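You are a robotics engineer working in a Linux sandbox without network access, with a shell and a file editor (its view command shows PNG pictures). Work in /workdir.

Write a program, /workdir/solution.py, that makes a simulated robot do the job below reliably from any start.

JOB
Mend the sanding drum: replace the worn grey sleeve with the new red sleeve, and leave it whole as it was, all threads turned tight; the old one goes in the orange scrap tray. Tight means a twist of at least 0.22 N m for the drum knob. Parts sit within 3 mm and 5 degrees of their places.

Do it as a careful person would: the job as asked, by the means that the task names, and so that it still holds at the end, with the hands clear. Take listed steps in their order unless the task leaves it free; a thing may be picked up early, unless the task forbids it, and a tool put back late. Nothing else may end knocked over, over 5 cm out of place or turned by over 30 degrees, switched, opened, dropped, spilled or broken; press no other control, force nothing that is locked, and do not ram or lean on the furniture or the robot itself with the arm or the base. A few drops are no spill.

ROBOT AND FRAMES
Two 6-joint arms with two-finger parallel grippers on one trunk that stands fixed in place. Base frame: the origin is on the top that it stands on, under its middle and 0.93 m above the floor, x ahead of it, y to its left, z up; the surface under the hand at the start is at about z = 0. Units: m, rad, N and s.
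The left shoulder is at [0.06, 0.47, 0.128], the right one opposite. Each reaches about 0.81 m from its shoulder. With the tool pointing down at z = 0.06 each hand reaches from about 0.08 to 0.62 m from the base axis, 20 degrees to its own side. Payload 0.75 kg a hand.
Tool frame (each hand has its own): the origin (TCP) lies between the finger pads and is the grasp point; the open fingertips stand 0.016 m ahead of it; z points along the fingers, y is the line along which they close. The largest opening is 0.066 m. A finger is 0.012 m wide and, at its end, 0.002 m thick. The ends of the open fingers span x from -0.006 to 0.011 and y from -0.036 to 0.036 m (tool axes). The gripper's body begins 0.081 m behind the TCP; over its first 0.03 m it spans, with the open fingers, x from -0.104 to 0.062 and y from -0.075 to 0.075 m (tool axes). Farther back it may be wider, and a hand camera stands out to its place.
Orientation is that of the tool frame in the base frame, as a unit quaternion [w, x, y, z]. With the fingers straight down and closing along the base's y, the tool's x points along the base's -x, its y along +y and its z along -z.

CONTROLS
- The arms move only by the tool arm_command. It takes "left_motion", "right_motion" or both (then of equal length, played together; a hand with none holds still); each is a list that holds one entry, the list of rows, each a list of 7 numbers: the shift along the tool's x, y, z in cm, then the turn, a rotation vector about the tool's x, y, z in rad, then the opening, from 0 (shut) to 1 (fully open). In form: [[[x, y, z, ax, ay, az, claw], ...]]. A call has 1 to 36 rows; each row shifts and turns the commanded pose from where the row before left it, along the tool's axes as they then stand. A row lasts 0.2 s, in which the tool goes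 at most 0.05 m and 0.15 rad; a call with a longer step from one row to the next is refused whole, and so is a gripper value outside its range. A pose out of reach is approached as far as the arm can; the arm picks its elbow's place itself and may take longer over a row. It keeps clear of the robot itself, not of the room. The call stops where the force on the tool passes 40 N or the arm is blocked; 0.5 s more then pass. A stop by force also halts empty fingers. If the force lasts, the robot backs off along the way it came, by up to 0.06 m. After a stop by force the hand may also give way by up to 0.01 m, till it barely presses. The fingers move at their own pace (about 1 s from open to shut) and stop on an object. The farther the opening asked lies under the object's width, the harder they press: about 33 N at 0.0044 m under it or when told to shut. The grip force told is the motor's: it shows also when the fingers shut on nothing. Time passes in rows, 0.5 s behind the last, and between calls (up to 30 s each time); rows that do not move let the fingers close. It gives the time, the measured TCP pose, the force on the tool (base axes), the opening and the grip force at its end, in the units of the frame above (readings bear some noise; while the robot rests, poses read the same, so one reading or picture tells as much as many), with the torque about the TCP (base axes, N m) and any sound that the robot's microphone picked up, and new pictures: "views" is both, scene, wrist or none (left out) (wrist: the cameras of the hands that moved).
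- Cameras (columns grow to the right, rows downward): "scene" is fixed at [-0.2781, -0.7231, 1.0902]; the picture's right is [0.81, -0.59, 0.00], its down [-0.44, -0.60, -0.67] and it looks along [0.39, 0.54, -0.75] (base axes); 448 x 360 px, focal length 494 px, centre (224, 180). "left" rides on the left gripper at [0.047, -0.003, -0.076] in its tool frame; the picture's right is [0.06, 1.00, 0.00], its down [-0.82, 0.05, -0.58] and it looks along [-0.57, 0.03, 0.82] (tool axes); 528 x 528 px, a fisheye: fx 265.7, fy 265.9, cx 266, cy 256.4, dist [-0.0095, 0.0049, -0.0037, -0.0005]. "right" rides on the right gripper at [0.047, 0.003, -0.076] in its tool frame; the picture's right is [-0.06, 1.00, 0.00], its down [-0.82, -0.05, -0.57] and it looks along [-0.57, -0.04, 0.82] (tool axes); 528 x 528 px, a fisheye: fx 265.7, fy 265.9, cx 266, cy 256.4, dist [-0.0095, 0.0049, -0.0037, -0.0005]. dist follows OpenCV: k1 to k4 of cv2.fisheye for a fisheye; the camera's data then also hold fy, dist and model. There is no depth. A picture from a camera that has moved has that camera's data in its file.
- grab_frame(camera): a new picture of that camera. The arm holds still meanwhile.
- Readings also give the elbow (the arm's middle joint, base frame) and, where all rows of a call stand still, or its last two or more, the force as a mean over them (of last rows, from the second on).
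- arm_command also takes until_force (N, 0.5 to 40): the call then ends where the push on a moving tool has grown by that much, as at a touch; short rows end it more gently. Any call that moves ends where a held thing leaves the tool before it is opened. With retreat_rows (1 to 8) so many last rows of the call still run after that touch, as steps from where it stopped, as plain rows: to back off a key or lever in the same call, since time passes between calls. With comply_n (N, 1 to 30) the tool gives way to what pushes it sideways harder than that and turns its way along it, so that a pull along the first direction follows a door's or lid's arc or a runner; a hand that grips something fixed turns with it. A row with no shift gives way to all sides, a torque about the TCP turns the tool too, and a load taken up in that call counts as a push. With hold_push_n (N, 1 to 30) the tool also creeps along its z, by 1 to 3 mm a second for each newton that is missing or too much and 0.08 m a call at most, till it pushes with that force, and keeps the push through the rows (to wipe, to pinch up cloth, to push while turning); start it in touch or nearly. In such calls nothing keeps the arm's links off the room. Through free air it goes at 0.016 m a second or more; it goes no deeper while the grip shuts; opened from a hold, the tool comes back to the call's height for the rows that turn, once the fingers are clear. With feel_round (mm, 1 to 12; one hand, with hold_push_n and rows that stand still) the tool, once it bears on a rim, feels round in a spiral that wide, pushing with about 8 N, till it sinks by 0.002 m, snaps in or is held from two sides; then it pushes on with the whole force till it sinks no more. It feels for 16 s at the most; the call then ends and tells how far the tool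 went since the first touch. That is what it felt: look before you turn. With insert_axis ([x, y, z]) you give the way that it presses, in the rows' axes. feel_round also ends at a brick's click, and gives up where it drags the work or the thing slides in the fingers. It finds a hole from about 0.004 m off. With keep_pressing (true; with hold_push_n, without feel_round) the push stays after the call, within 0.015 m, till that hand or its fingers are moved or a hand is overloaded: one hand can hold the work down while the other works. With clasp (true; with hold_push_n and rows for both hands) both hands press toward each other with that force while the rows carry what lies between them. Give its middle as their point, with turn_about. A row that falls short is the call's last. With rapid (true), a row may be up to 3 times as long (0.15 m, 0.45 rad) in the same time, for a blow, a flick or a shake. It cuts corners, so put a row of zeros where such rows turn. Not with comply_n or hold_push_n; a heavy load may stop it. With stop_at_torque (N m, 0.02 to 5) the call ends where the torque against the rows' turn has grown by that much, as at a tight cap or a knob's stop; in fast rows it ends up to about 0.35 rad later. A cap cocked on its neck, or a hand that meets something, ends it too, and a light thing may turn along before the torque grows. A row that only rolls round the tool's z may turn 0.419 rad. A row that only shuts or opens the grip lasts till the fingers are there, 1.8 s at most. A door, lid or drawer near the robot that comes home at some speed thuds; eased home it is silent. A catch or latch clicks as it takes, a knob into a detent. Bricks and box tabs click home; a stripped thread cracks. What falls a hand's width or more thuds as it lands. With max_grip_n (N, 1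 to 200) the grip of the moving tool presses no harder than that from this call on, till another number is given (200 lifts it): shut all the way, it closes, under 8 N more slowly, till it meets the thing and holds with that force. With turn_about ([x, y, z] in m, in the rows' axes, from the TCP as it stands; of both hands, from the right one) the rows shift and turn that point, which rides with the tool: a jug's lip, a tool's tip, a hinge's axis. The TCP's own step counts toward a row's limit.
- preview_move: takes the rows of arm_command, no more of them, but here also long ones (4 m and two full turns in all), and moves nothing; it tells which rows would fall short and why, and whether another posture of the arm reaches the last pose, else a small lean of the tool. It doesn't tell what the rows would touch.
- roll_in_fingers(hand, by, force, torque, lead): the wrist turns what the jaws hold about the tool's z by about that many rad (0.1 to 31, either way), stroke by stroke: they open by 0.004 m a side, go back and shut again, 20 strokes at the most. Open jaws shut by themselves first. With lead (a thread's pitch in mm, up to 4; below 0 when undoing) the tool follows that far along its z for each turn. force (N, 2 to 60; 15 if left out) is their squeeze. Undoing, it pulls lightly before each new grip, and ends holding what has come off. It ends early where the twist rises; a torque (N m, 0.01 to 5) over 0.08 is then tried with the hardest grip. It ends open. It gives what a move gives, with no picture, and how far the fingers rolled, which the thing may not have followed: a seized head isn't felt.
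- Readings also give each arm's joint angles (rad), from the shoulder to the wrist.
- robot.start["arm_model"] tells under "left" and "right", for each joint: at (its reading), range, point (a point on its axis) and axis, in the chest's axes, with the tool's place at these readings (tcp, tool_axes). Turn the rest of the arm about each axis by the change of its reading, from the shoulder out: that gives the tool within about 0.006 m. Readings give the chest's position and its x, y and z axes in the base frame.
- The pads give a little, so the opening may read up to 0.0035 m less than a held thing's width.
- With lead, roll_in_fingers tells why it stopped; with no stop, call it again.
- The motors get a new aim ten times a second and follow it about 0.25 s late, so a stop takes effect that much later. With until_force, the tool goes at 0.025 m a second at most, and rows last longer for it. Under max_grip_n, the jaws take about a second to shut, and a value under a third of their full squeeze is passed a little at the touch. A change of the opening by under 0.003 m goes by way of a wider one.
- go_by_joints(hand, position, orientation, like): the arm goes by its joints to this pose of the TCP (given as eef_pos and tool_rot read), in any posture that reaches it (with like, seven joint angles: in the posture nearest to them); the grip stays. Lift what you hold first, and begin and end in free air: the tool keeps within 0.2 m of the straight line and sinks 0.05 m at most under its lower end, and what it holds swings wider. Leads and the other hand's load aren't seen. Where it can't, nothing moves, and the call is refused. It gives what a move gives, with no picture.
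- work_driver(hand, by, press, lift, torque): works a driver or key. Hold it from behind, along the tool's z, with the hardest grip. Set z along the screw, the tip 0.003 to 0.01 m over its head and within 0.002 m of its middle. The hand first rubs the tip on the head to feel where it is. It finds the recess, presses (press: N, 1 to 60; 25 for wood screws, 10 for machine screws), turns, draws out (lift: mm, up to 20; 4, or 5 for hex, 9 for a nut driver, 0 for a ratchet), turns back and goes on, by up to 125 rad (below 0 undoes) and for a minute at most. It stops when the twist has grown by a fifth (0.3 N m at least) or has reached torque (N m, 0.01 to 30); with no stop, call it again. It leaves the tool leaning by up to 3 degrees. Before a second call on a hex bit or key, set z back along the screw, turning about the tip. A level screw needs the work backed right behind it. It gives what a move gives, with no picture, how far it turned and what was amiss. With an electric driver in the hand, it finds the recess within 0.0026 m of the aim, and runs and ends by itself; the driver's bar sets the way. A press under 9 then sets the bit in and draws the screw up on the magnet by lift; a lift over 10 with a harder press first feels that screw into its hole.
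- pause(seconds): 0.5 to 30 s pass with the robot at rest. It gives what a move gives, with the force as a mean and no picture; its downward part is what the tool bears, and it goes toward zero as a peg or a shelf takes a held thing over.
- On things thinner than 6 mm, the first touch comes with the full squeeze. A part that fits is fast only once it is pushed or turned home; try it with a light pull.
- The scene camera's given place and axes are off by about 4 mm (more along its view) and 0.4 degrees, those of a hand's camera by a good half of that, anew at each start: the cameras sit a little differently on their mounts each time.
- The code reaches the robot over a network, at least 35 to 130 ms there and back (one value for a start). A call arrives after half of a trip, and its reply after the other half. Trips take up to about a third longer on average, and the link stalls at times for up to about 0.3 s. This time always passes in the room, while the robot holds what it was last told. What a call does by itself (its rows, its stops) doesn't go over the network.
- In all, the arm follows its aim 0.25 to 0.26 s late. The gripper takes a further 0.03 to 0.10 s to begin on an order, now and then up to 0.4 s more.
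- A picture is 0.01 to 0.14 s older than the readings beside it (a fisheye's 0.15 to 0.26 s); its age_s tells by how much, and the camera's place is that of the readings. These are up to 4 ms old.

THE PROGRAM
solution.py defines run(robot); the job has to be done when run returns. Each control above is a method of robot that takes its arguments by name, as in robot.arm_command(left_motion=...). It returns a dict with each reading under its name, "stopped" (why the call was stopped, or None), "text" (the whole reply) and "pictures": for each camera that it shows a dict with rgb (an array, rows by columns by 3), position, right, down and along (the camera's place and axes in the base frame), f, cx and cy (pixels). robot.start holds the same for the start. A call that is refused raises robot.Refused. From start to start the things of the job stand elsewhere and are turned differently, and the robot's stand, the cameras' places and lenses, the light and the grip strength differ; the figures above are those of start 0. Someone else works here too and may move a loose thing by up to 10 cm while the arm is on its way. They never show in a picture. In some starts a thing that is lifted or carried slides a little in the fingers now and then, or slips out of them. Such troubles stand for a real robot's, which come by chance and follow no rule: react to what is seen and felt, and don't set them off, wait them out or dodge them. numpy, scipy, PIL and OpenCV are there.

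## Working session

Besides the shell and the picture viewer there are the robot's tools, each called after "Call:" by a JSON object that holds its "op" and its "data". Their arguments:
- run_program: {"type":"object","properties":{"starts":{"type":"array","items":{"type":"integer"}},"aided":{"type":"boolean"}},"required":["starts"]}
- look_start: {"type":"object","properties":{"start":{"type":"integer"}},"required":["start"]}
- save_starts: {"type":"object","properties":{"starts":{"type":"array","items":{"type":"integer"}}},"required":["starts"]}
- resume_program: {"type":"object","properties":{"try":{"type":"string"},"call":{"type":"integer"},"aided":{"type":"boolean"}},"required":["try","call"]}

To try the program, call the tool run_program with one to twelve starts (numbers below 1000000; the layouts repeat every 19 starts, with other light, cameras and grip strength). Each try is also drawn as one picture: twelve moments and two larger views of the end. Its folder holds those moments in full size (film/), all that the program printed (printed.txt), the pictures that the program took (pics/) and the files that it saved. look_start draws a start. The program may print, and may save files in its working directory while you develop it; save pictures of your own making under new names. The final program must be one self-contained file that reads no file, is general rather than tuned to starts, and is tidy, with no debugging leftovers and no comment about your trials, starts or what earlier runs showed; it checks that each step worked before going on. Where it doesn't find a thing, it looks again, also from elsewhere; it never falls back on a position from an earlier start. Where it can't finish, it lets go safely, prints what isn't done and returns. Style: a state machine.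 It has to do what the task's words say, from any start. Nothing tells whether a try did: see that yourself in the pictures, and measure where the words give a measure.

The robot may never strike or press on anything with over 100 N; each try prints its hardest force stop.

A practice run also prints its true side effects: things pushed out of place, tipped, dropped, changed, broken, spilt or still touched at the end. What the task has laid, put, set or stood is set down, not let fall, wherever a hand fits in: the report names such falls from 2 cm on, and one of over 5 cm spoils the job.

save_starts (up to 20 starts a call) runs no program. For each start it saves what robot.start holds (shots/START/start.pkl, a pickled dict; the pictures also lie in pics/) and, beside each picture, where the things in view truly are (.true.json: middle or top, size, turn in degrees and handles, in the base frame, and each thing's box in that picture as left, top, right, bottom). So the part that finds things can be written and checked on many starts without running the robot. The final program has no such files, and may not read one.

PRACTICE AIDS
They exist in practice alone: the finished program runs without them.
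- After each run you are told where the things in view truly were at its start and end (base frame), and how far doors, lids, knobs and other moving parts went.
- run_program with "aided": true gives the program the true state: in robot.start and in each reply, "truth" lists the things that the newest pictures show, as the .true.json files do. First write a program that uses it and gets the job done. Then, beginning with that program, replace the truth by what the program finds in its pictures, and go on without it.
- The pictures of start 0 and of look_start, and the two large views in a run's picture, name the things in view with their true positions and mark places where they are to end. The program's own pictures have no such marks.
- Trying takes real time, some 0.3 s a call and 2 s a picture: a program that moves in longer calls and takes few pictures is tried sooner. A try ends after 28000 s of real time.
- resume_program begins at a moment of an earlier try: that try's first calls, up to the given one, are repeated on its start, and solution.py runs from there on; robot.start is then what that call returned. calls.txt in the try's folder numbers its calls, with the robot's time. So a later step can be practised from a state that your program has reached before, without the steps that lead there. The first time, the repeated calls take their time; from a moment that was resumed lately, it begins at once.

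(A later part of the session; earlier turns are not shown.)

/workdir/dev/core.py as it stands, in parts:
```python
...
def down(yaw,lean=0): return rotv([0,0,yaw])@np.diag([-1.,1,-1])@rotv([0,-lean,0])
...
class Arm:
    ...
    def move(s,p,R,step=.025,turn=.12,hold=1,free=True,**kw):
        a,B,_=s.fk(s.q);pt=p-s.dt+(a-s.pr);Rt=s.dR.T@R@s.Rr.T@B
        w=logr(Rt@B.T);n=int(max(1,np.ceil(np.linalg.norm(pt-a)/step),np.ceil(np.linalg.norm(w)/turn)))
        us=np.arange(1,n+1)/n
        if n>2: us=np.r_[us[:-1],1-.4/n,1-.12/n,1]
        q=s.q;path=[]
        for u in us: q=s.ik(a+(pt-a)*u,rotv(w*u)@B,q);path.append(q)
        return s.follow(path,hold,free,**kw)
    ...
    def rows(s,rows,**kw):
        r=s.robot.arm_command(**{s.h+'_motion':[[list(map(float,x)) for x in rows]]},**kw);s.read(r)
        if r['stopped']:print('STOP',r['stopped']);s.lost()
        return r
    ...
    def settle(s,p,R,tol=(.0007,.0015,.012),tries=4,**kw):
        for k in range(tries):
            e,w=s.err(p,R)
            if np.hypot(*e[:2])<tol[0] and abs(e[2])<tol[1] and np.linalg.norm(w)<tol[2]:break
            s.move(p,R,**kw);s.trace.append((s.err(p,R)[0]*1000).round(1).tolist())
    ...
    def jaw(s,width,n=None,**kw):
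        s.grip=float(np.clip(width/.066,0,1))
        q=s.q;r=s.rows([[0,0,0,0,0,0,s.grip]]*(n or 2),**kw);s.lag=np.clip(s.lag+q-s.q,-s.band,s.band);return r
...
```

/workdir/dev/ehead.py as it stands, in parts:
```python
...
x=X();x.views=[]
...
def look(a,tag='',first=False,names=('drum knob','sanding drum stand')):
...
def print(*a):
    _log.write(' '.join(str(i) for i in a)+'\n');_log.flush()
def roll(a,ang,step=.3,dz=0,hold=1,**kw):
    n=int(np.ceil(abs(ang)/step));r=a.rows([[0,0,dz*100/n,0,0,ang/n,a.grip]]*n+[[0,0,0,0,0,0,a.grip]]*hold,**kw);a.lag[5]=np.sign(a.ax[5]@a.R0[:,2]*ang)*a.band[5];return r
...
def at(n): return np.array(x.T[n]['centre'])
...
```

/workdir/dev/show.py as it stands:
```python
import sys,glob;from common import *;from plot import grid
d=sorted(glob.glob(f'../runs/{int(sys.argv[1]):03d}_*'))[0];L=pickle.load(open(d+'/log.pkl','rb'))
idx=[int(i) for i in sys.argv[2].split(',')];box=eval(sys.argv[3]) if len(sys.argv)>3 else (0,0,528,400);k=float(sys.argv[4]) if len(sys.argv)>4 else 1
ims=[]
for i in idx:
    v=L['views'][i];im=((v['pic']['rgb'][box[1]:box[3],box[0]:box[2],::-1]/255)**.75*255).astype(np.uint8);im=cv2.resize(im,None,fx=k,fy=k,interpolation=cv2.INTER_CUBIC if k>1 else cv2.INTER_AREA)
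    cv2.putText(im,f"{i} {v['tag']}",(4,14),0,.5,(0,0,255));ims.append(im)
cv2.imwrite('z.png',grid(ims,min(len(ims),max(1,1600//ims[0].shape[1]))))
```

```bash
cd /workdir/dev; cut -c1-250 ../runs/012_start7/log.txt | sed 's/dt \[[^]]*\] \[[^]]*\]//'
```

```text
[0] start l 83 0.16 p [0.2718 0.0403 0.1651] tilt [ 0.4 -0.7]  o 0.0001 F [ 3.1 -5.7  0.4] [('drumsta', [0.277, 0.027, 0.079], -61.0, 0), ('drumkno', [0.178, -0.057, 0.023], -165.0, 180)]
    0 0.1 lag -0.001 [0.02 0.02 0.06 0.04 0.06 0.  ] 0.033 0.0001 []
    1 0.2 lag 0.001 [ 0.05  0.03  0.05  0.   -0.04  0.03] 0.02 0.0001 []
[1] more l 128 0.11 p [0.2717 0.0397 0.1665] tilt [ 0.4 -0.8]  o 0.0001 F [ 0.3 -1.2 -1.5] [('drumsta', [0.277, 0.027, 0.079], -61.0, 0), ('drumkno', [0.178, -0.057, 0.023], -165.0, 180)]
    2 0.3 lag -0.002 [-0.01  0.    0.01  0.01  0.03  0.  ] 0.007 0.0001 []
    3 0.4 lag 0.001 [ 0.02  0.05  0.    0.02 -0.01  0.  ] 0.013 0.0001 []
[2] more l 144 0.1 p [0.2714 0.0389 0.1686] tilt [ 0.6 -0.8]  o 0.0001 F [ 1.9 -3.3 -0.5] [('drumsta', [0.277, 0.027, 0.079], -61.0, 0), ('drumkno', [0.178, -0.057, 0.023], -165.0, 180)]
    4 0.5 lag 0.0 [0.01 0.01 0.06 0.05 0.03 0.04] 0.033 0.0001 []
    5 0.6 lag 0.0 [0.02 0.03 0.   0.04 0.03 0.04] 0.027 0.0001 []
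[3] more l 140 0.16 p [0.2708 0.0389 0.1703] tilt [ 0.7 -0.9]  o 0.0001 F [ 1.8 -3.9  0.1] [('drumsta', [0.277, 0.027, 0.079], -61.0, 0), ('drumkno', [0.178, -0.057, 0.023], -165.0, 180)]
    6 0.7 lag 0.001 [0.02 0.04 0.01 0.06 0.02 0.03] 0.03 0.0001 []
    7 0.8 lag 0.055 [-0.01  0.06  0.01  0.01  0.01  0.01] 0.015 0.0001 []
[4] more l 140 0.12 p [0.2705 0.0381 0.1719] tilt [ 0.8 -1.1]  o 0.0001 F [ 1.7 -1.8  0.3] [('drumsta', [0.277, 0.027, 0.079], -61.0, 0), ('drumkno', [0.178, -0.057, 0.023], -165.0, 180)]
    8 0.9 lag 0.155 [ 0.03  0.04  0.03 -0.01  0.02  0.02] 0.022 0.0001 []
    9 1.0 lag 0.255 [-0.01 -0.01  0.    0.01  0.01 -0.04] -0.007 0.0001 []
[5] more l 139 0.11 p [0.2647 0.0351 0.1734] tilt [ 2.  -0.6]  o 0.0001 F [-0.6 -0.3  0.1] [('drumsta', [0.277, 0.027, 0.079], -61.0, 0), ('drumkno', [0.178, -0.057, 0.023], -165.0, 180)]
    10 1.1 lag 0.355 [-0.01  0.01 -0.02  0.02  0.01  0.02] 0.005 0.0001 []
    11 1.2 lag 0.455 [ 0.03 -0.03 -0.01  0.02  0.03  0.01] 0.008 0.0001 []
[6] more l 140 0.13 p [0.26   0.0327 0.1744] tilt [ 2.6 -0.6]  o 0.0001 F [ 0.3  1.  -0.1] [('drumsta', [0.277, 0.027, 0.079], -61.0, 0), ('drumkno', [0.178, -0.057, 0.023], -165.0, 180)]
    12 1.3 lag 0.552 [-0.02 -0.01  0.02 -0.04 -0.02  0.01] -0.01 0.0001 []
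    13 1.4 lag 0.652 [-0.01 -0.02 -0.02  0.02 -0.02 -0.03] -0.013 0.0001 []
[7] more l 139 0.16 p [0.2555 0.0306 0.1751] tilt [ 3.1 -0.3]  o 0.0001 F [ 0.3  0.4 -0.9] [('drumsta', [0.277, 0.027, 0.079], -61.0, 0), ('drumkno', [0.178, -0.057, 0.023], -165.0, 180)]
    14 1.5 lag 0.753 [-0.02  0.01  0.01 -0.02 -0.02  0.  ] -0.007 0.0001 []
    15 1.6 lag 0.853 [-0.02 -0.03 -0.03 -0.03 -0.05  0.04] -0.02 0.0001 []
[8] more l 135 0.16 p [0.2502 0.0283 0.1749] tilt [ 4.2 -0.1]  o 0.0001 F [-0.2  0.8 -0.8] [('drumsta', [0.277, 0.027, 0.079], -61.0, 0), ('drumkno', [0.178, -0.057, 0.023], -165.0, 180)]
    16 1.7 lag 0.955 [ 0.    0.02  0.02  0.03 -0.03  0.03] 0.012 0.0001 []
    17 1.8 lag 1.055 [-0.03 -0.01  0.01 -0.01 -0.01 -0.01] -0.01 0.0001 []
[9] more l 134 0.22 p [0.2446 0.0254 0.1748] tilt [5.1 0.3]  o 0.0001 F [ 1.6 -1.5  0.1] [('drumsta', [0.277, 0.027, 0.079], -61.0, 0), ('drumkno', [0.178, -0.057, 0.023], -165.0, 180)]
    18 1.9 lag 1.155 [0.01 0.   0.   0.   0.01 0.02] 0.007 0.0001 []
    19 2.0 lag 1.255 [-0.02 -0.01  0.01  0.05  0.01  0.01] 0.008 0.0001 []
[10] more l 136 0.24 p [0.2389 0.0236 0.175 ] tilt [6.  0.6]  o 0.0001 F [ 1.4 -0.6  0.2] [('drumsta', [0.277, 0.027, 0.079], -61.0, 0), ('drumkno', [0.178, -0.057, 0.023], -165.0, 180)]
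    20 2.1 lag 1.355 [ 0.    0.04 -0.03 -0.01  0.02  0.  ] 0.003 0.0001 []
    21 2.2 lag 1.455 [ 0.02  0.   -0.01 -0.01  0.01 -0.01] 0.0 0.0001 []
[11] more l 136 0.22 p [0.2347 0.0219 0.1744] tilt [6.8 0.7]  o 0.0001 F [ 0.3  0.3 -0.3] [('drumsta', [0.277, 0.027, 0.079], -61.0, 0), ('drumkno', [0.178, -0.057, 0.023], -165.0, 180)]
    22 2.3 lag 1.555 [ 0.   -0.04 -0.03  0.02 -0.03  0.  ] -0.013 0.0001 []
    23 2.4 lag 1.652 [-0.02  0.05  0.03  0.    0.   -0.02] 0.007 0.0001 []
[12] more l 129 0.12 p [0.2284 0.0204 0.1723] tilt [7.7 0.9]  o 0.0001 F [-0.5 -0.4 -0.6] [('drumsta', [0.277, 0.027, 0.079], -61.0, 0), ('drumkno', [0.178, -0.057, 0.023], -165.0, 180)]
    24 2.5 lag 1.753 [-0.04  0.01  0.    0.01  0.01 -0.01] -0.003 0.0001 []
    25 2.6 lag 1.853 [-0.01  0.04  0.    0.02  0.04 -0.02] 0.012 0.0001 []
[13] more l 128 0.13 p [0.2233 0.0191 0.1708] tilt [8.6 1.1]  o 0.0001 F [ 0.3 -2.5  0.4] [('drumsta', [0.277, 0.027, 0.079], -61.0, 0), ('drumkno', [0.178, -0.057, 0.023], -165.0, 180)]
    26 2.7 lag 1.953 [0.03 0.05 0.   0.03 0.   0.01] 0.02 0.0001 []
    27 2.8 lag 2.055 [0.03 0.04 0.03 0.   0.03 0.01] 0.023 0.0001 []
[14] more l 127 0.14 p [0.217  0.0182 0.1693] tilt [9.5 1.2]  o 0.0001 F [ 2.1 -5.5  1.2] [('drumsta', [0.277, 0.027, 0.079], -61.0, 0), ('drumkno', [0.178, -0.057, 0.023], -165.0, 180)]
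    28 2.9 lag 2.152 [0.07 0.04 0.01 0.04 0.03 0.01] 0.033 0.0001 []
    29 3.0 lag 2.252 [0.04 0.03 0.03 0.01 0.01 0.  ] 0.02 0.0001 []
[15] more l 130 0.14 p [0.2115 0.0169 0.1693] tilt [10.2  1.3]  o 0.0001 F [ 1.5 -3.9  1.7] [('drumsta', [0.277, 0.027, 0.079], -61.0, 0), ('drumkno', [0.178, -0.057, 0.023], -165.0, 180)]
```

```bash
cd /workdir/dev; cat > e8.py <<'E'
def main(robot,A):
    a,Rt=A['left'],A['right'];S='sanding drum stand';K='drum knob';c=at(S);c[2]=0
    yaw=np.radians(x.T[K]['yaw']);yaw=(yaw+np.pi/6)%(np.pi/3)-np.pi/6
    R=down(yaw);a.move(c+[0,.03,.215],R);a.settle(c+[0,0,.195],R);look(a,'hover')
    roll(a,-1.57,.4);look(a,'spin')
    for k in range(5):roll(a,1.047,.4);look(a,'spin')
    roll(a,-5*1.047+1.57,.4);a.settle(c+[0,0,.195],R)
    a.move(c+[0,0,.165],R,step=.008);a.settle(c+[0,0,.163],R);look(a,'down')
    roll(a,-1.57+.523,.4);look(a,'spin')
    for k in range(4):roll(a,1.047,.4);look(a,'spin')
    roll(a,-4*1.047,.4);R=down(yaw+2*1.047-1.047);a.settle(c+[0,0,.163],R);look(a,'down');print(a.q)
    a.jaw(0,3);q0=a.q[5];tot=0
    for k,d in enumerate([-.1]*10+[.1]*44):
        r=roll(a,d,step=.05,hold=2);tot+=d;T=[a.T[2]]
        txt=[l for l in r['text'].split('\n') if 'sound' in l or 'crack' in l or 'hear' in l]
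        for i in range(4):a.rows([[0,0,0,0,0,0,0]]);T.append(a.T[2])
        print('   ',k,round(tot,2),'lag',round(a.q[5]-(q0-tot),4),np.array(T),np.mean(T).round(3),a.open,txt)
        if k%3==0:look(a,'more')
E
cat core.py ehead.py e8.py > ../solution.py
```

```text
(no output)
```

Call:
{"op": "run_program", "data": {"starts": [7], "aided": true}}

```text
start 7: the program ran to its end; ended at 306 s after 331 calls; force stops 0; side effects: sd knob is still touched; picture: runs/013_start7/film.png
truly, at the start (base frame, m): sanding drum stand middle [0.273, 0.013, 0.079], turned -82.0 degrees; new red sleeve middle [0.212, 0.158, 0.03], turned -149.0 degrees; yellow sleeve middle [0.273, 0.013, 0.104], turned -82.0 degrees; flange washer middle [0.273, 0.013, 0.129], turned -82.0 degrees; drum knob middle [0.273, 0.013, 0.146], turned -82.0 degrees; worn grey sleeve middle [0.273, 0.013, 0.066], turned -82.0 degrees; scrap top [0.264, -0.173, 0.015], turned -88.0 degrees; orange scrap tray middle [0.264, -0.173, 0.025], turned -88.0 degrees; sanding drum kit board middle [0.305, 0.049, 0.006], turned -88.0 degrees; sanding drum leaflet middle [0.614, -0.033, 0.133], turned -82.0 degrees
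truly, at the end (base frame, m): sanding drum stand middle [0.277, 0.015, 0.079], turned -95.0 degrees; new red sleeve middle [0.213, 0.158, 0.03], turned -149.0 degrees; yellow sleeve middle [0.277, 0.015, 0.104], turned -118.0 degrees; flange washer middle [0.277, 0.015, 0.129], turned -129.0 degrees; drum knob middle [0.278, 0.015, 0.146], turned 126.0 degrees; worn grey sleeve middle [0.277, 0.015, 0.066], turned -106.0 degrees; scrap top [0.264, -0.173, 0.015], turned -88.0 degrees; sanding drum kit board middle [0.305, 0.049, 0.006], turned -88.0 degrees; orange scrap tray middle [0.264, -0.173, 0.025], turned -88.0 degrees; sanding drum leaflet middle [0.614, -0.033, 0.133], turned -82.0 degrees
```

```bash
cd /workdir/dev; cut -c1-250 ../runs/013_start7/log.txt | sed 's/F \[[^]]*\]//'
```

```text
left 61 [ 0.0472 -0.     -0.0778] (np.int64(252), np.float64(0.18768625177898116))
right 62 [ 0.0447  0.0018 -0.076 ] (np.int64(257), np.float64(0.19215974684701984))
[0] hover l 185 0.13 p [0.2736 0.0144 0.193 ] tilt [ 0.3 -0.1] dt [3.3 1.2 1. ] [ 2.1 -2.6 -0.9] o 0.0661  [('drumsta', [0.273, 0.013, 0.079], -82.0, 0), ('drumkno', [0.273, 0.013, 0.146], -82.0, 0)]
[1] spin l 186 0.14 p [0.2671 0.0088 0.1953] tilt [-0.3 -0.8] dt [4.  0.6 0.5] [ 2.2 -2.3 -0.9] o 0.0661  [('drumsta', [0.273, 0.013, 0.079], -82.0, 0), ('drumkno', [0.273, 0.013, 0.146], -82.0, 0)]
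[2] spin l 215 0.15 p [0.2783 0.0127 0.1991] tilt [ 0.7 -1.3] dt [3.1 1.1 0.9] [ 2.3 -2.3 -0.7] o 0.0661  [('drumsta', [0.273, 0.013, 0.079], -82.0, 0), ('drumkno', [0.273, 0.013, 0.146], -82.0, 0)]
[3] spin l 171 0.12 p [0.2689 0.0102 0.1997] tilt [ 0.  -1.5] dt [4.  1.9 0.9] [ 2.1 -2.3 -0.6] o 0.0661  [('drumsta', [0.273, 0.013, 0.079], -82.0, 0), ('drumkno', [0.273, 0.013, 0.146], -82.0, 0)]
STOP stopped in row 4 (left hand): the arm was blocked (hand on the other arm); the commanded pose is now the measured one
[4] spin l 156 0.16 p [0.2967 0.0219 0.1997] tilt [ 1.2 -1.3] dt [3.8 0.8 0.8] [ 2.1 -2.2 -1.7] o 0.0661  [('drumsta', [0.273, 0.013, 0.079], -82.0, 0), ('drumkno', [0.273, 0.013, 0.146], -82.0, 0)]
STOP stopped in row 4 (left hand): the arm was blocked (hand on the other arm); the commanded pose is now the measured one
[5] spin l 157 0.12 p [0.3115 0.028  0.1936] tilt [ 2.  -0.4] dt [5.3 1.6 1.1] [ 2.2 -2.4 -1.5] o 0.0661  [('drumsta', [0.273, 0.013, 0.079], -82.0, 0), ('drumkno', [0.273, 0.013, 0.146], -82.0, 0)]
[6] spin l 145 0.15 p [0.3093 0.0247 0.1926] tilt [ 1.2 -0.7] dt [ 4.2 -0.1  1. ] [ 2.4 -2.  -0.9] o 0.0661  [('drumsta', [0.273, 0.013, 0.079], -82.0, 0), ('drumkno', [0.273, 0.013, 0.146], -82.0, 0)]
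STOP stopped in row 5 (left hand): the arm was blocked (hand on the other arm); the commanded pose is now the measured one
STOP stopped in row 5 (left hand): the arm was blocked (hand on the other arm); the commanded pose is now the measured one
STOP stopped in row 8 (left hand): the arm was blocked (hand on the other arm); the commanded pose is now the measured one
[7] down l 164 0.12 p [0.273  0.0151 0.1638] tilt [ 0.5 -0.4] dt [4.  2.1 1.6] [ 2.  -2.3 -1.2] o 0.0661  [('drumsta', [0.273, 0.013, 0.079], -82.0, 0), ('drumkno', [0.273, 0.013, 0.146], -82.0, 0)]
[8] spin l 188 0.14 p [0.2724 0.0139 0.1598] tilt [0.1 0.4] dt [4.  0.3 0.9] [ 2.3 -2.2 -1.2] o 0.0661  [('drumsta', [0.273, 0.013, 0.079], -82.0, 0), ('drumkno', [0.273, 0.013, 0.146], -82.0, 0)]
[9] spin l 161 0.12 p [0.2726 0.0148 0.1593] tilt [0.1 0.2] dt [3.9 1.8 1.5] [ 2.1 -2.4 -1. ] o 0.0661  [('drumsta', [0.273, 0.013, 0.079], -82.0, 0), ('drumkno', [0.273, 0.013, 0.146], -82.0, 0)]
[10] spin l 129 0.14 p [0.2728 0.0143 0.1584] tilt [0.  0.1] dt [4.1 1.3 0.8] [ 2.  -2.3 -1.1] o 0.0661  [('drumsta', [0.273, 0.013, 0.079], -82.0, 0), ('drumkno', [0.273, 0.013, 0.146], -82.0, 0)]
[11] spin l 163 0.14 p [0.2738 0.0141 0.1574] tilt [-0.   0.2] dt [4.5 1.1 0.9] [ 2.  -2.1 -1.1] o 0.0661  [('drumsta', [0.273, 0.013, 0.079], -82.0, 0), ('drumkno', [0.273, 0.013, 0.146], -82.0, 0)]
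[12] spin l 84 0.21 p [0.2737 0.0146 0.1572] tilt [-0.4  0.3] dt [4.7 1.5 0.9] [ 2.2 -2.1 -1.1] o 0.0661  [('drumsta', [0.273, 0.013, 0.079], -82.0, 0), ('drumkno', [0.273, 0.013, 0.146], -82.0, 0)]
[13] down l 191 0.14 p [0.2725 0.0125 0.1623] tilt [0.1 0.5] dt [4.4 0.1 1.5] [ 2.3 -2.2 -1.2] o 0.0661  [('drumsta', [0.273, 0.013, 0.079], -82.0, 0), ('drumkno', [0.273, 0.013, 0.146], -82.0, 0)]
[1.126 0.517 1.051 0.047 1.56  1.806]
    0 -0.1 lag -0.008 [-0.08 -0.09 -0.09 -0.06 -0.07] -0.078 0.0344 []
[14] more l 162 0.11 p [0.2729 0.0111 0.1622] tilt [0.  0.4] dt [ 4.4 -0.4  1.2] [ 2.3 -2.2 -1.1] o 0.0344  [('drumsta', [0.273, 0.013, 0.079], -81.0, 0), ('drumkno', [0.273, 0.013, 0.146], -76.0, 0)]
    1 -0.2 lag -0.01 [-0.13 -0.06 -0.04 -0.07 -0.08] -0.076 0.0344 []
    2 -0.3 lag -0.01 [-0.06 -0.05 -0.05 -0.07 -0.07] -0.06 0.0344 []
    3 -0.4 lag -0.007 [-0.11 -0.08 -0.07 -0.07 -0.07] -0.08 0.0344 []
[15] more l 157 0.12 p [0.2729 0.0107 0.1622] tilt [-0.1  0.5] dt [ 4.3 -0.7  1.2] [ 2.3 -2.2 -1.2] o 0.0344  [('drumsta', [0.273, 0.012, 0.079], -81.0, 0), ('drumkno', [0.273, 0.012, 0.146], -59.0, 0)]
    4 -0.5 lag -0.01 [-0.11 -0.05 -0.09 -0.04 -0.02] -0.062 0.0344 []
    5 -0.6 lag -0.008 [-0.1  -0.07 -0.08 -0.05 -0.07] -0.074 0.0344 []
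    6 -0.7 lag -0.011 [-0.07 -0.02 -0.04 -0.04 -0.04] -0.042 0.0344 []
[16] more l 146 0.17 p [0.2731 0.0109 0.162 ] tilt [-0.2  0.6] dt [ 4.3 -0.3  0.9] [ 2.3 -2.1 -1.2] o 0.0344  [('drumsta', [0.273, 0.012, 0.079], -81.0, 0), ('drumkno', [0.273, 0.012, 0.146], -42.0, 0)]
    7 -0.8 lag -0.008 [-0.07 -0.06 -0.07 -0.07 -0.06] -0.066 0.0344 []
    8 -0.9 lag -0.013 [-0.11 -0.05 -0.12 -0.07 -0.09] -0.088 0.0344 []
    9 -1.0 lag -0.005 [-0.06 -0.04 -0.08 -0.08 -0.06] -0.064 0.0344 []
[17] more l 154 0.17 p [0.2738 0.0106 0.1622] tilt [-0.3  0.5] dt [ 4.7 -0.5  1.1] [ 2.4 -2.  -1.1] o 0.0344  [('drumsta', [0.273, 0.012, 0.079], -81.0, 0), ('drumkno', [0.273, 0.012, 0.147], -24.0, 0)]
    10 -0.9 lag 0.009 [0.03 0.08 0.05 0.01 0.09] 0.052 0.0344 []
    11 -0.8 lag 0.008 [0.11 0.05 0.07 0.08 0.1 ] 0.082 0.0344 []
    12 -0.7 lag 0.009 [0.07 0.05 0.05 0.06 0.05] 0.056 0.0344 []
[18] more l 145 0.17 p [0.2733 0.0105 0.1621] tilt [-0.1  0.4] dt [ 4.2 -0.5  1. ] [ 2.3 -2.1 -1.1] o 0.0344  [('drumsta', [0.273, 0.012, 0.079], -81.0, 0), ('drumkno', [0.273, 0.012, 0.146], -41.0, 0)]
    13 -0.6 lag 0.0 [0.08 0.06 0.11 0.07 0.08] 0.08 0.0344 []
    14 -0.5 lag 0.006 [0.13 0.08 0.03 0.06 0.08] 0.076 0.0344 []
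    15 -0.4 lag 0.008 [0.12 0.06 0.1  0.12 0.06] 0.092 0.0344 []
[19] more l 158 0.13 p [0.2732 0.0111 0.162 ] tilt [0.  0.4] dt [4.  0.2 1. ] [ 2.4 -2.3 -1.3] o 0.0344  [('drumsta', [0.273, 0.012, 0.079], -81.0, 0), ('drumkno', [0.273, 0.012, 0.146], -58.0, 0)]
    16 -0.3 lag 0.007 [0.14 0.1  0.06 0.11 0.09] 0.1 0.0344 []
    17 -0.2 lag 0.006 [0.14 0.09 0.08 0.09 0.1 ] 0.1 0.0344 []
    18 -0.1 lag 0.006 [0.12 0.09 0.08 0.09 0.05] 0.086 0.0344 []
[20] more l 160 0.1 p [0.2732 0.0109 0.162 ] tilt [0.1 0.3] dt [3.9 0.1 1.1] [ 2.3 -2.3 -1.2] o 0.0344  [('drumsta', [0.273, 0.012, 0.079], -82.0, 0), ('drumkno', [0.273, 0.012, 0.146], -75.0, 0)]
    19 -0.0 lag 0.009 [0.07 0.06 0.06 0.08 0.08] 0.07 0.0344 []
    20 0.1 lag 0.007 [0.21 0.14 0.12 0.12 0.09] 0.136 0.0344 []
    21 0.2 lag 0.011 [0.14 0.1  0.1  0.1  0.09] 0.106 0.0344 []
[21] more l 174 0.13 p [0.2731 0.0116 0.1621] tilt [0.1 0.4] dt [3.7 0.8 1.2] [ 2.2 -2.2 -1.2] o 0.0344  [('drumsta', [0.274, 0.012, 0.079], -82.0, 0), ('drumkno', [0.274, 0.012, 0.146], -92.0, 0)]
    22 0.3 lag 0.015 [0.14 0.12 0.12 0.06 0.06] 0.1 0.0344 []
    23 0.4 lag 0.009 [0.17 0.12 0.1  0.08 0.08] 0.11 0.0344 []
    24 0.5 lag 0.008 [0.19 0.12 0.1  0.05 0.08] 0.108 0.0344 []
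[22] more l 146 0.2 p [0.2725 0.0124 0.1619] tilt [0.3 0.2] dt [3.1 1.6 1.1] [ 2.2 -2.4 -1.1] o 0.0344  [('drumsta', [0.274, 0.012, 0.079], -82.0, 0), ('drumkno', [0.274, 0.012, 0.146], -109.0, 0)]
    25 0.6 lag 0.008 [0.21 0.12 0.08 0.05 0.1 ] 0.112 0.0344 []
    26 0.7 lag 0.009 [0.24 0.11 0.12 0.16 0.09] 0.144 0.0344 []
    27 0.8 lag 0.013 [0.19 0.11 0.14 0.1  0.1 ] 0.128 0.0344 []
[23] more l 156 0.18 p [0.2724 0.0121 0.1617] tilt [0.4 0.1] dt [2.9 1.3 0.9] [ 2.1 -2.6 -1.3] o 0.0344  [('drumsta', [0.274, 0.012, 0.079], -82.0, 0), ('drumkno', [0.274, 0.012, 0.146], -126.0, 0)]
    28 0.9 lag 0.01 [0.23 0.15 0.12 0.1  0.12] 0.144 0.0344 []
    29 1.0 lag 0.016 [0.2  0.16 0.14 0.08 0.12] 0.14 0.0344 []
    30 1.1 lag 0.016 [0.29 0.18 0.12 0.15 0.13] 0.174 0.0344 []
[24] more l 145 0.16 p [0.2731 0.0131 0.162 ] tilt [ 0.3 -0. ] dt [3.6 2.1 1.2] [ 2.1 -2.4 -1.1] o 0.0344  [('drumsta', [0.274, 0.012, 0.079], -82.0, 0), ('drumkno', [0.274, 0.012, 0.146], -143.0, 0)]
    31 1.2 lag 0.013 [0.28 0.31 0.26 0.18 0.16] 0.238 0.0344 []
    32 1.3 lag 0.014 [0.33 0.23 0.19 0.13 0.14] 0.204 0.0344 []
    33 1.4 lag 0.014 [0.38 0.29 0.18 0.18 0.12] 0.23 0.0344 []
[25] more l 152 0.13 p [0.2733 0.0132 0.162 ] tilt [0.2 0.1] dt [3.7 2.2 1.3] [ 2.  -2.3 -1.1] o 0.0344  [('drumsta', [0.274, 0.012, 0.079], -82.0, 0), ('drumkno', [0.274, 0.012, 0.146], -160.0, 0)]
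    34 1.5 lag 0.016 [0.44 0.32 0.22 0.18 0.16] 0.264 0.0344 []
    35 1.6 lag 0.022 [0.49 0.33 0.24 0.21 0.21] 0.296 0.0344 []
    36 1.7 lag 0.021 [0.54 0.37 0.29 0.25 0.22] 0.334 0.0344 []
[26] more l 144 0.12 p [0.2735 0.0126 0.1617] tilt [0.2 0.1] dt [3.8 1.7 1. ] [ 2.  -2.3 -1.1] o 0.0344  [('drumsta', [0.274, 0.012, 0.079], -82.0, 0), ('drumkno', [0.274, 0.012, 0.146], -177.0, 0)]
    37 1.8 lag 0.021 [0.6  0.45 0.35 0.3  0.29] 0.398 0.0344 []
    38 1.9 lag 0.025 [0.65 0.51 0.4  0.33 0.26] 0.43 0.0344 []
    39 2.0 lag 0.033 [0.74 0.59 0.39 0.36 0.35] 0.486 0.0348 []
[27] more l 118 0.19 p [0.2737 0.0118 0.1615] tilt [0.2 0. ] dt [3.9 1.1 0.9] [ 2.  -2.3 -1.1] o 0.0348  [('drumsta', [0.274, 0.012, 0.079], -83.0, 0), ('drumkno', [0.274, 0.012, 0.146], 167.0, 0)]
    40 2.1 lag 0.037 [0.85 0.71 0.63 0.51 0.44] 0.628 0.0345 []
    41 2.2 lag 0.032 [0.92 0.75 0.61 0.5  0.46] 0.648 0.0348 []
    42 2.3 lag 0.034 [0.77 0.64 0.53 0.46 0.35] 0.55 0.0358 []
[28] more l 112 0.13 p [0.2738 0.0107 0.1611] tilt [ 0.1 -0.3] dt [4.1 0.9 0.5] [ 2.1 -2.4 -1.1] o 0.0358  [('drumsta', [0.274, 0.012, 0.079], -83.0, 0), ('drumkno', [0.274, 0.012, 0.146], 155.0, 0)]
    43 2.4 lag 0.038 [0.86 0.69 0.59 0.49 0.4 ] 0.606 0.0364 []
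    44 2.5 lag 0.042 [0.88 0.74 0.62 0.51 0.47] 0.644 0.0369 []
    45 2.6 lag 0.038 [0.86 0.69 0.57 0.48 0.47] 0.614 0.0373 []
[29] more l 137 0.18 p [0.2728 0.0114 0.1609] tilt [-0.   0.1] dt [4.2 1.1 0.5] [ 1.9 -2.2 -1.1] o 0.0373  [('drumsta', [0.274, 0.014, 0.079], -87.0, 0), ('drumkno', [0.274, 0.014, 0.146], 143.0, 0)]
    46 2.7 lag 0.044 [1.04 0.86 0.68 0.59 0.53] 0.74 0.0379 []
    47 2.8 lag 0.046 [1.08 0.96 0.78 0.7  0.62] 0.828 0.0381 []
    48 2.9 lag 0.059 [1.09 0.87 0.81 0.8  0.77] 0.868 0.0381 []
[30] more l 151 0.12 p [0.2735 0.0117 0.1609] tilt [-0.2  0.1] dt [4.1 0.9 0.9] [ 2.  -2.1 -1.2] o 0.0381  [('drumsta', [0.275, 0.015, 0.079], -91.0, 0), ('drumkno', [0.275, 0.015, 0.146], 130.0, 0)]
    49 3.0 lag 0.049 [1.3  0.72 0.7  0.66 0.63] 0.802 0.0388 []
    50 3.1 lag 0.047 [0.62 0.6  0.61 0.57 0.57] 0.594 0.0395 []
    51 3.2 lag 0.036 [0.52 0.48 0.44 0.47 0.39] 0.46 0.0398 []
[31] more l 155 0.11 p [0.2699 0.01   0.1612] tilt [-0.5 -0.2] dt [4.6 0.9 0.8] [ 2.  -2.1 -1.1] o 0.0398  [('drumsta', [0.277, 0.015, 0.079], -94.0, 0), ('drumkno', [0.277, 0.015, 0.146], 126.0, 0)]
    52 3.3 lag 0.015 [0.17 0.12 0.1  0.1  0.04] 0.106 0.0377 []
    53 3.4 lag 0.014 [0.22 0.23 0.18 0.15 0.13] 0.182 0.0363 []
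```

```bash
cd /workdir/dev; python - <<'E'
import pickle
for r in('008','009','011'):
    L=pickle.load(open(f'/workdir/runs/{r}_start7/log.pkl','rb'))
    print(r,' '.join(f"{i}:{v['tag'][:12]}" for i,v in enumerate(L['views'])))
E
python show.py 8 0,1,18,22,23,35,42,47,54 "(150,60,390,290)" 2.2
```

```text
008 0:hover 1:down 2:pre 3:rolled 4:pre 5:rolled 6:pre 7:rolled 8:pre 9:rolled 10:pre 11:rolled 12:pre 13:rolled 14:pre 15:rolled 16:pre 17:rolled 18:knob up 19:side 20:over 21:set 22:left 23:hover flange 24:down 25:grip 26:side 27:up 28:up 29:up 30:up 31:side 32:over 33:set 34:left 35:hover yellow 36:down 37:grip 38:side 39:up 40:up 41:up 42:up 43:side 44:over 45:set 46:left 47:hover worn g 48:down 49:grip 50:side 51:up 52:up 53:up 54:up 55:side
009 0:pre 1:hover 2:hover (0.002 3:in 0.118 4:in 0.11 5:pre 6:hover 7:hover (0, 0. 8:in 0.118 9:in 0.11 10:pre 11:hover 12:hover (-0.00 13:in 0.118 14:in 0.11 15:pre 16:hover 17:hover (0, -0 18:in 0.118 19:in 0.11 20:pre 21:hover 22:hover (0, 0) 23:in 0.11 24:in 0.08 25:in 0.05 26:in 0.046 27:hover yellow 28:grip 29:pre 30:hover 31:hover (0, 0) 32:in 0.11 33:in 0.088 34:in 0.084 35:hover flange 36:grip 37:pre 38:hover 39:hover (0.001 40:in 0.142 41:in 0.136 42:pre 43:hover 44:hover (0, 0. 45:in 0.142 46:in 0.136 47:pre 48:hover 49:hover (-0.00 50:in 0.142 51:in 0.136 52:pre 53:hover 54:hover (0, -0 55:in 0.142 56:in 0.136 57:pre 58:hover 59:hover (0, 0) 60:in 0.14 61:in 0.126 62:in 0.123 63:end
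011 0:hover 1:down 2:pre 3:rolled 4:pre 5:rolled 6:pre 7:rolled 8:pre 9:rolled 10:pre 11:rolled 12:pre 13:rolled 14:pre 15:rolled 16:pre 17:rolled 18:knob up 19:side 20:hover 21:hover 22:side 23:in 0.003 24:in 0.005 25:in 0.007 26:in 0.009 27:side 28:rolled 29:pre 30:rolled 31:pre 32:rolled 33:pre 34:rolled 35:pre 36:rolled 37:pre 38:rolled 39:pre 40:rolled 41:pre 42:rolled 43:side 44:more 45:more 46:more 47:more 48:more 49:more 50:more 51:more 52:open 53:end
```

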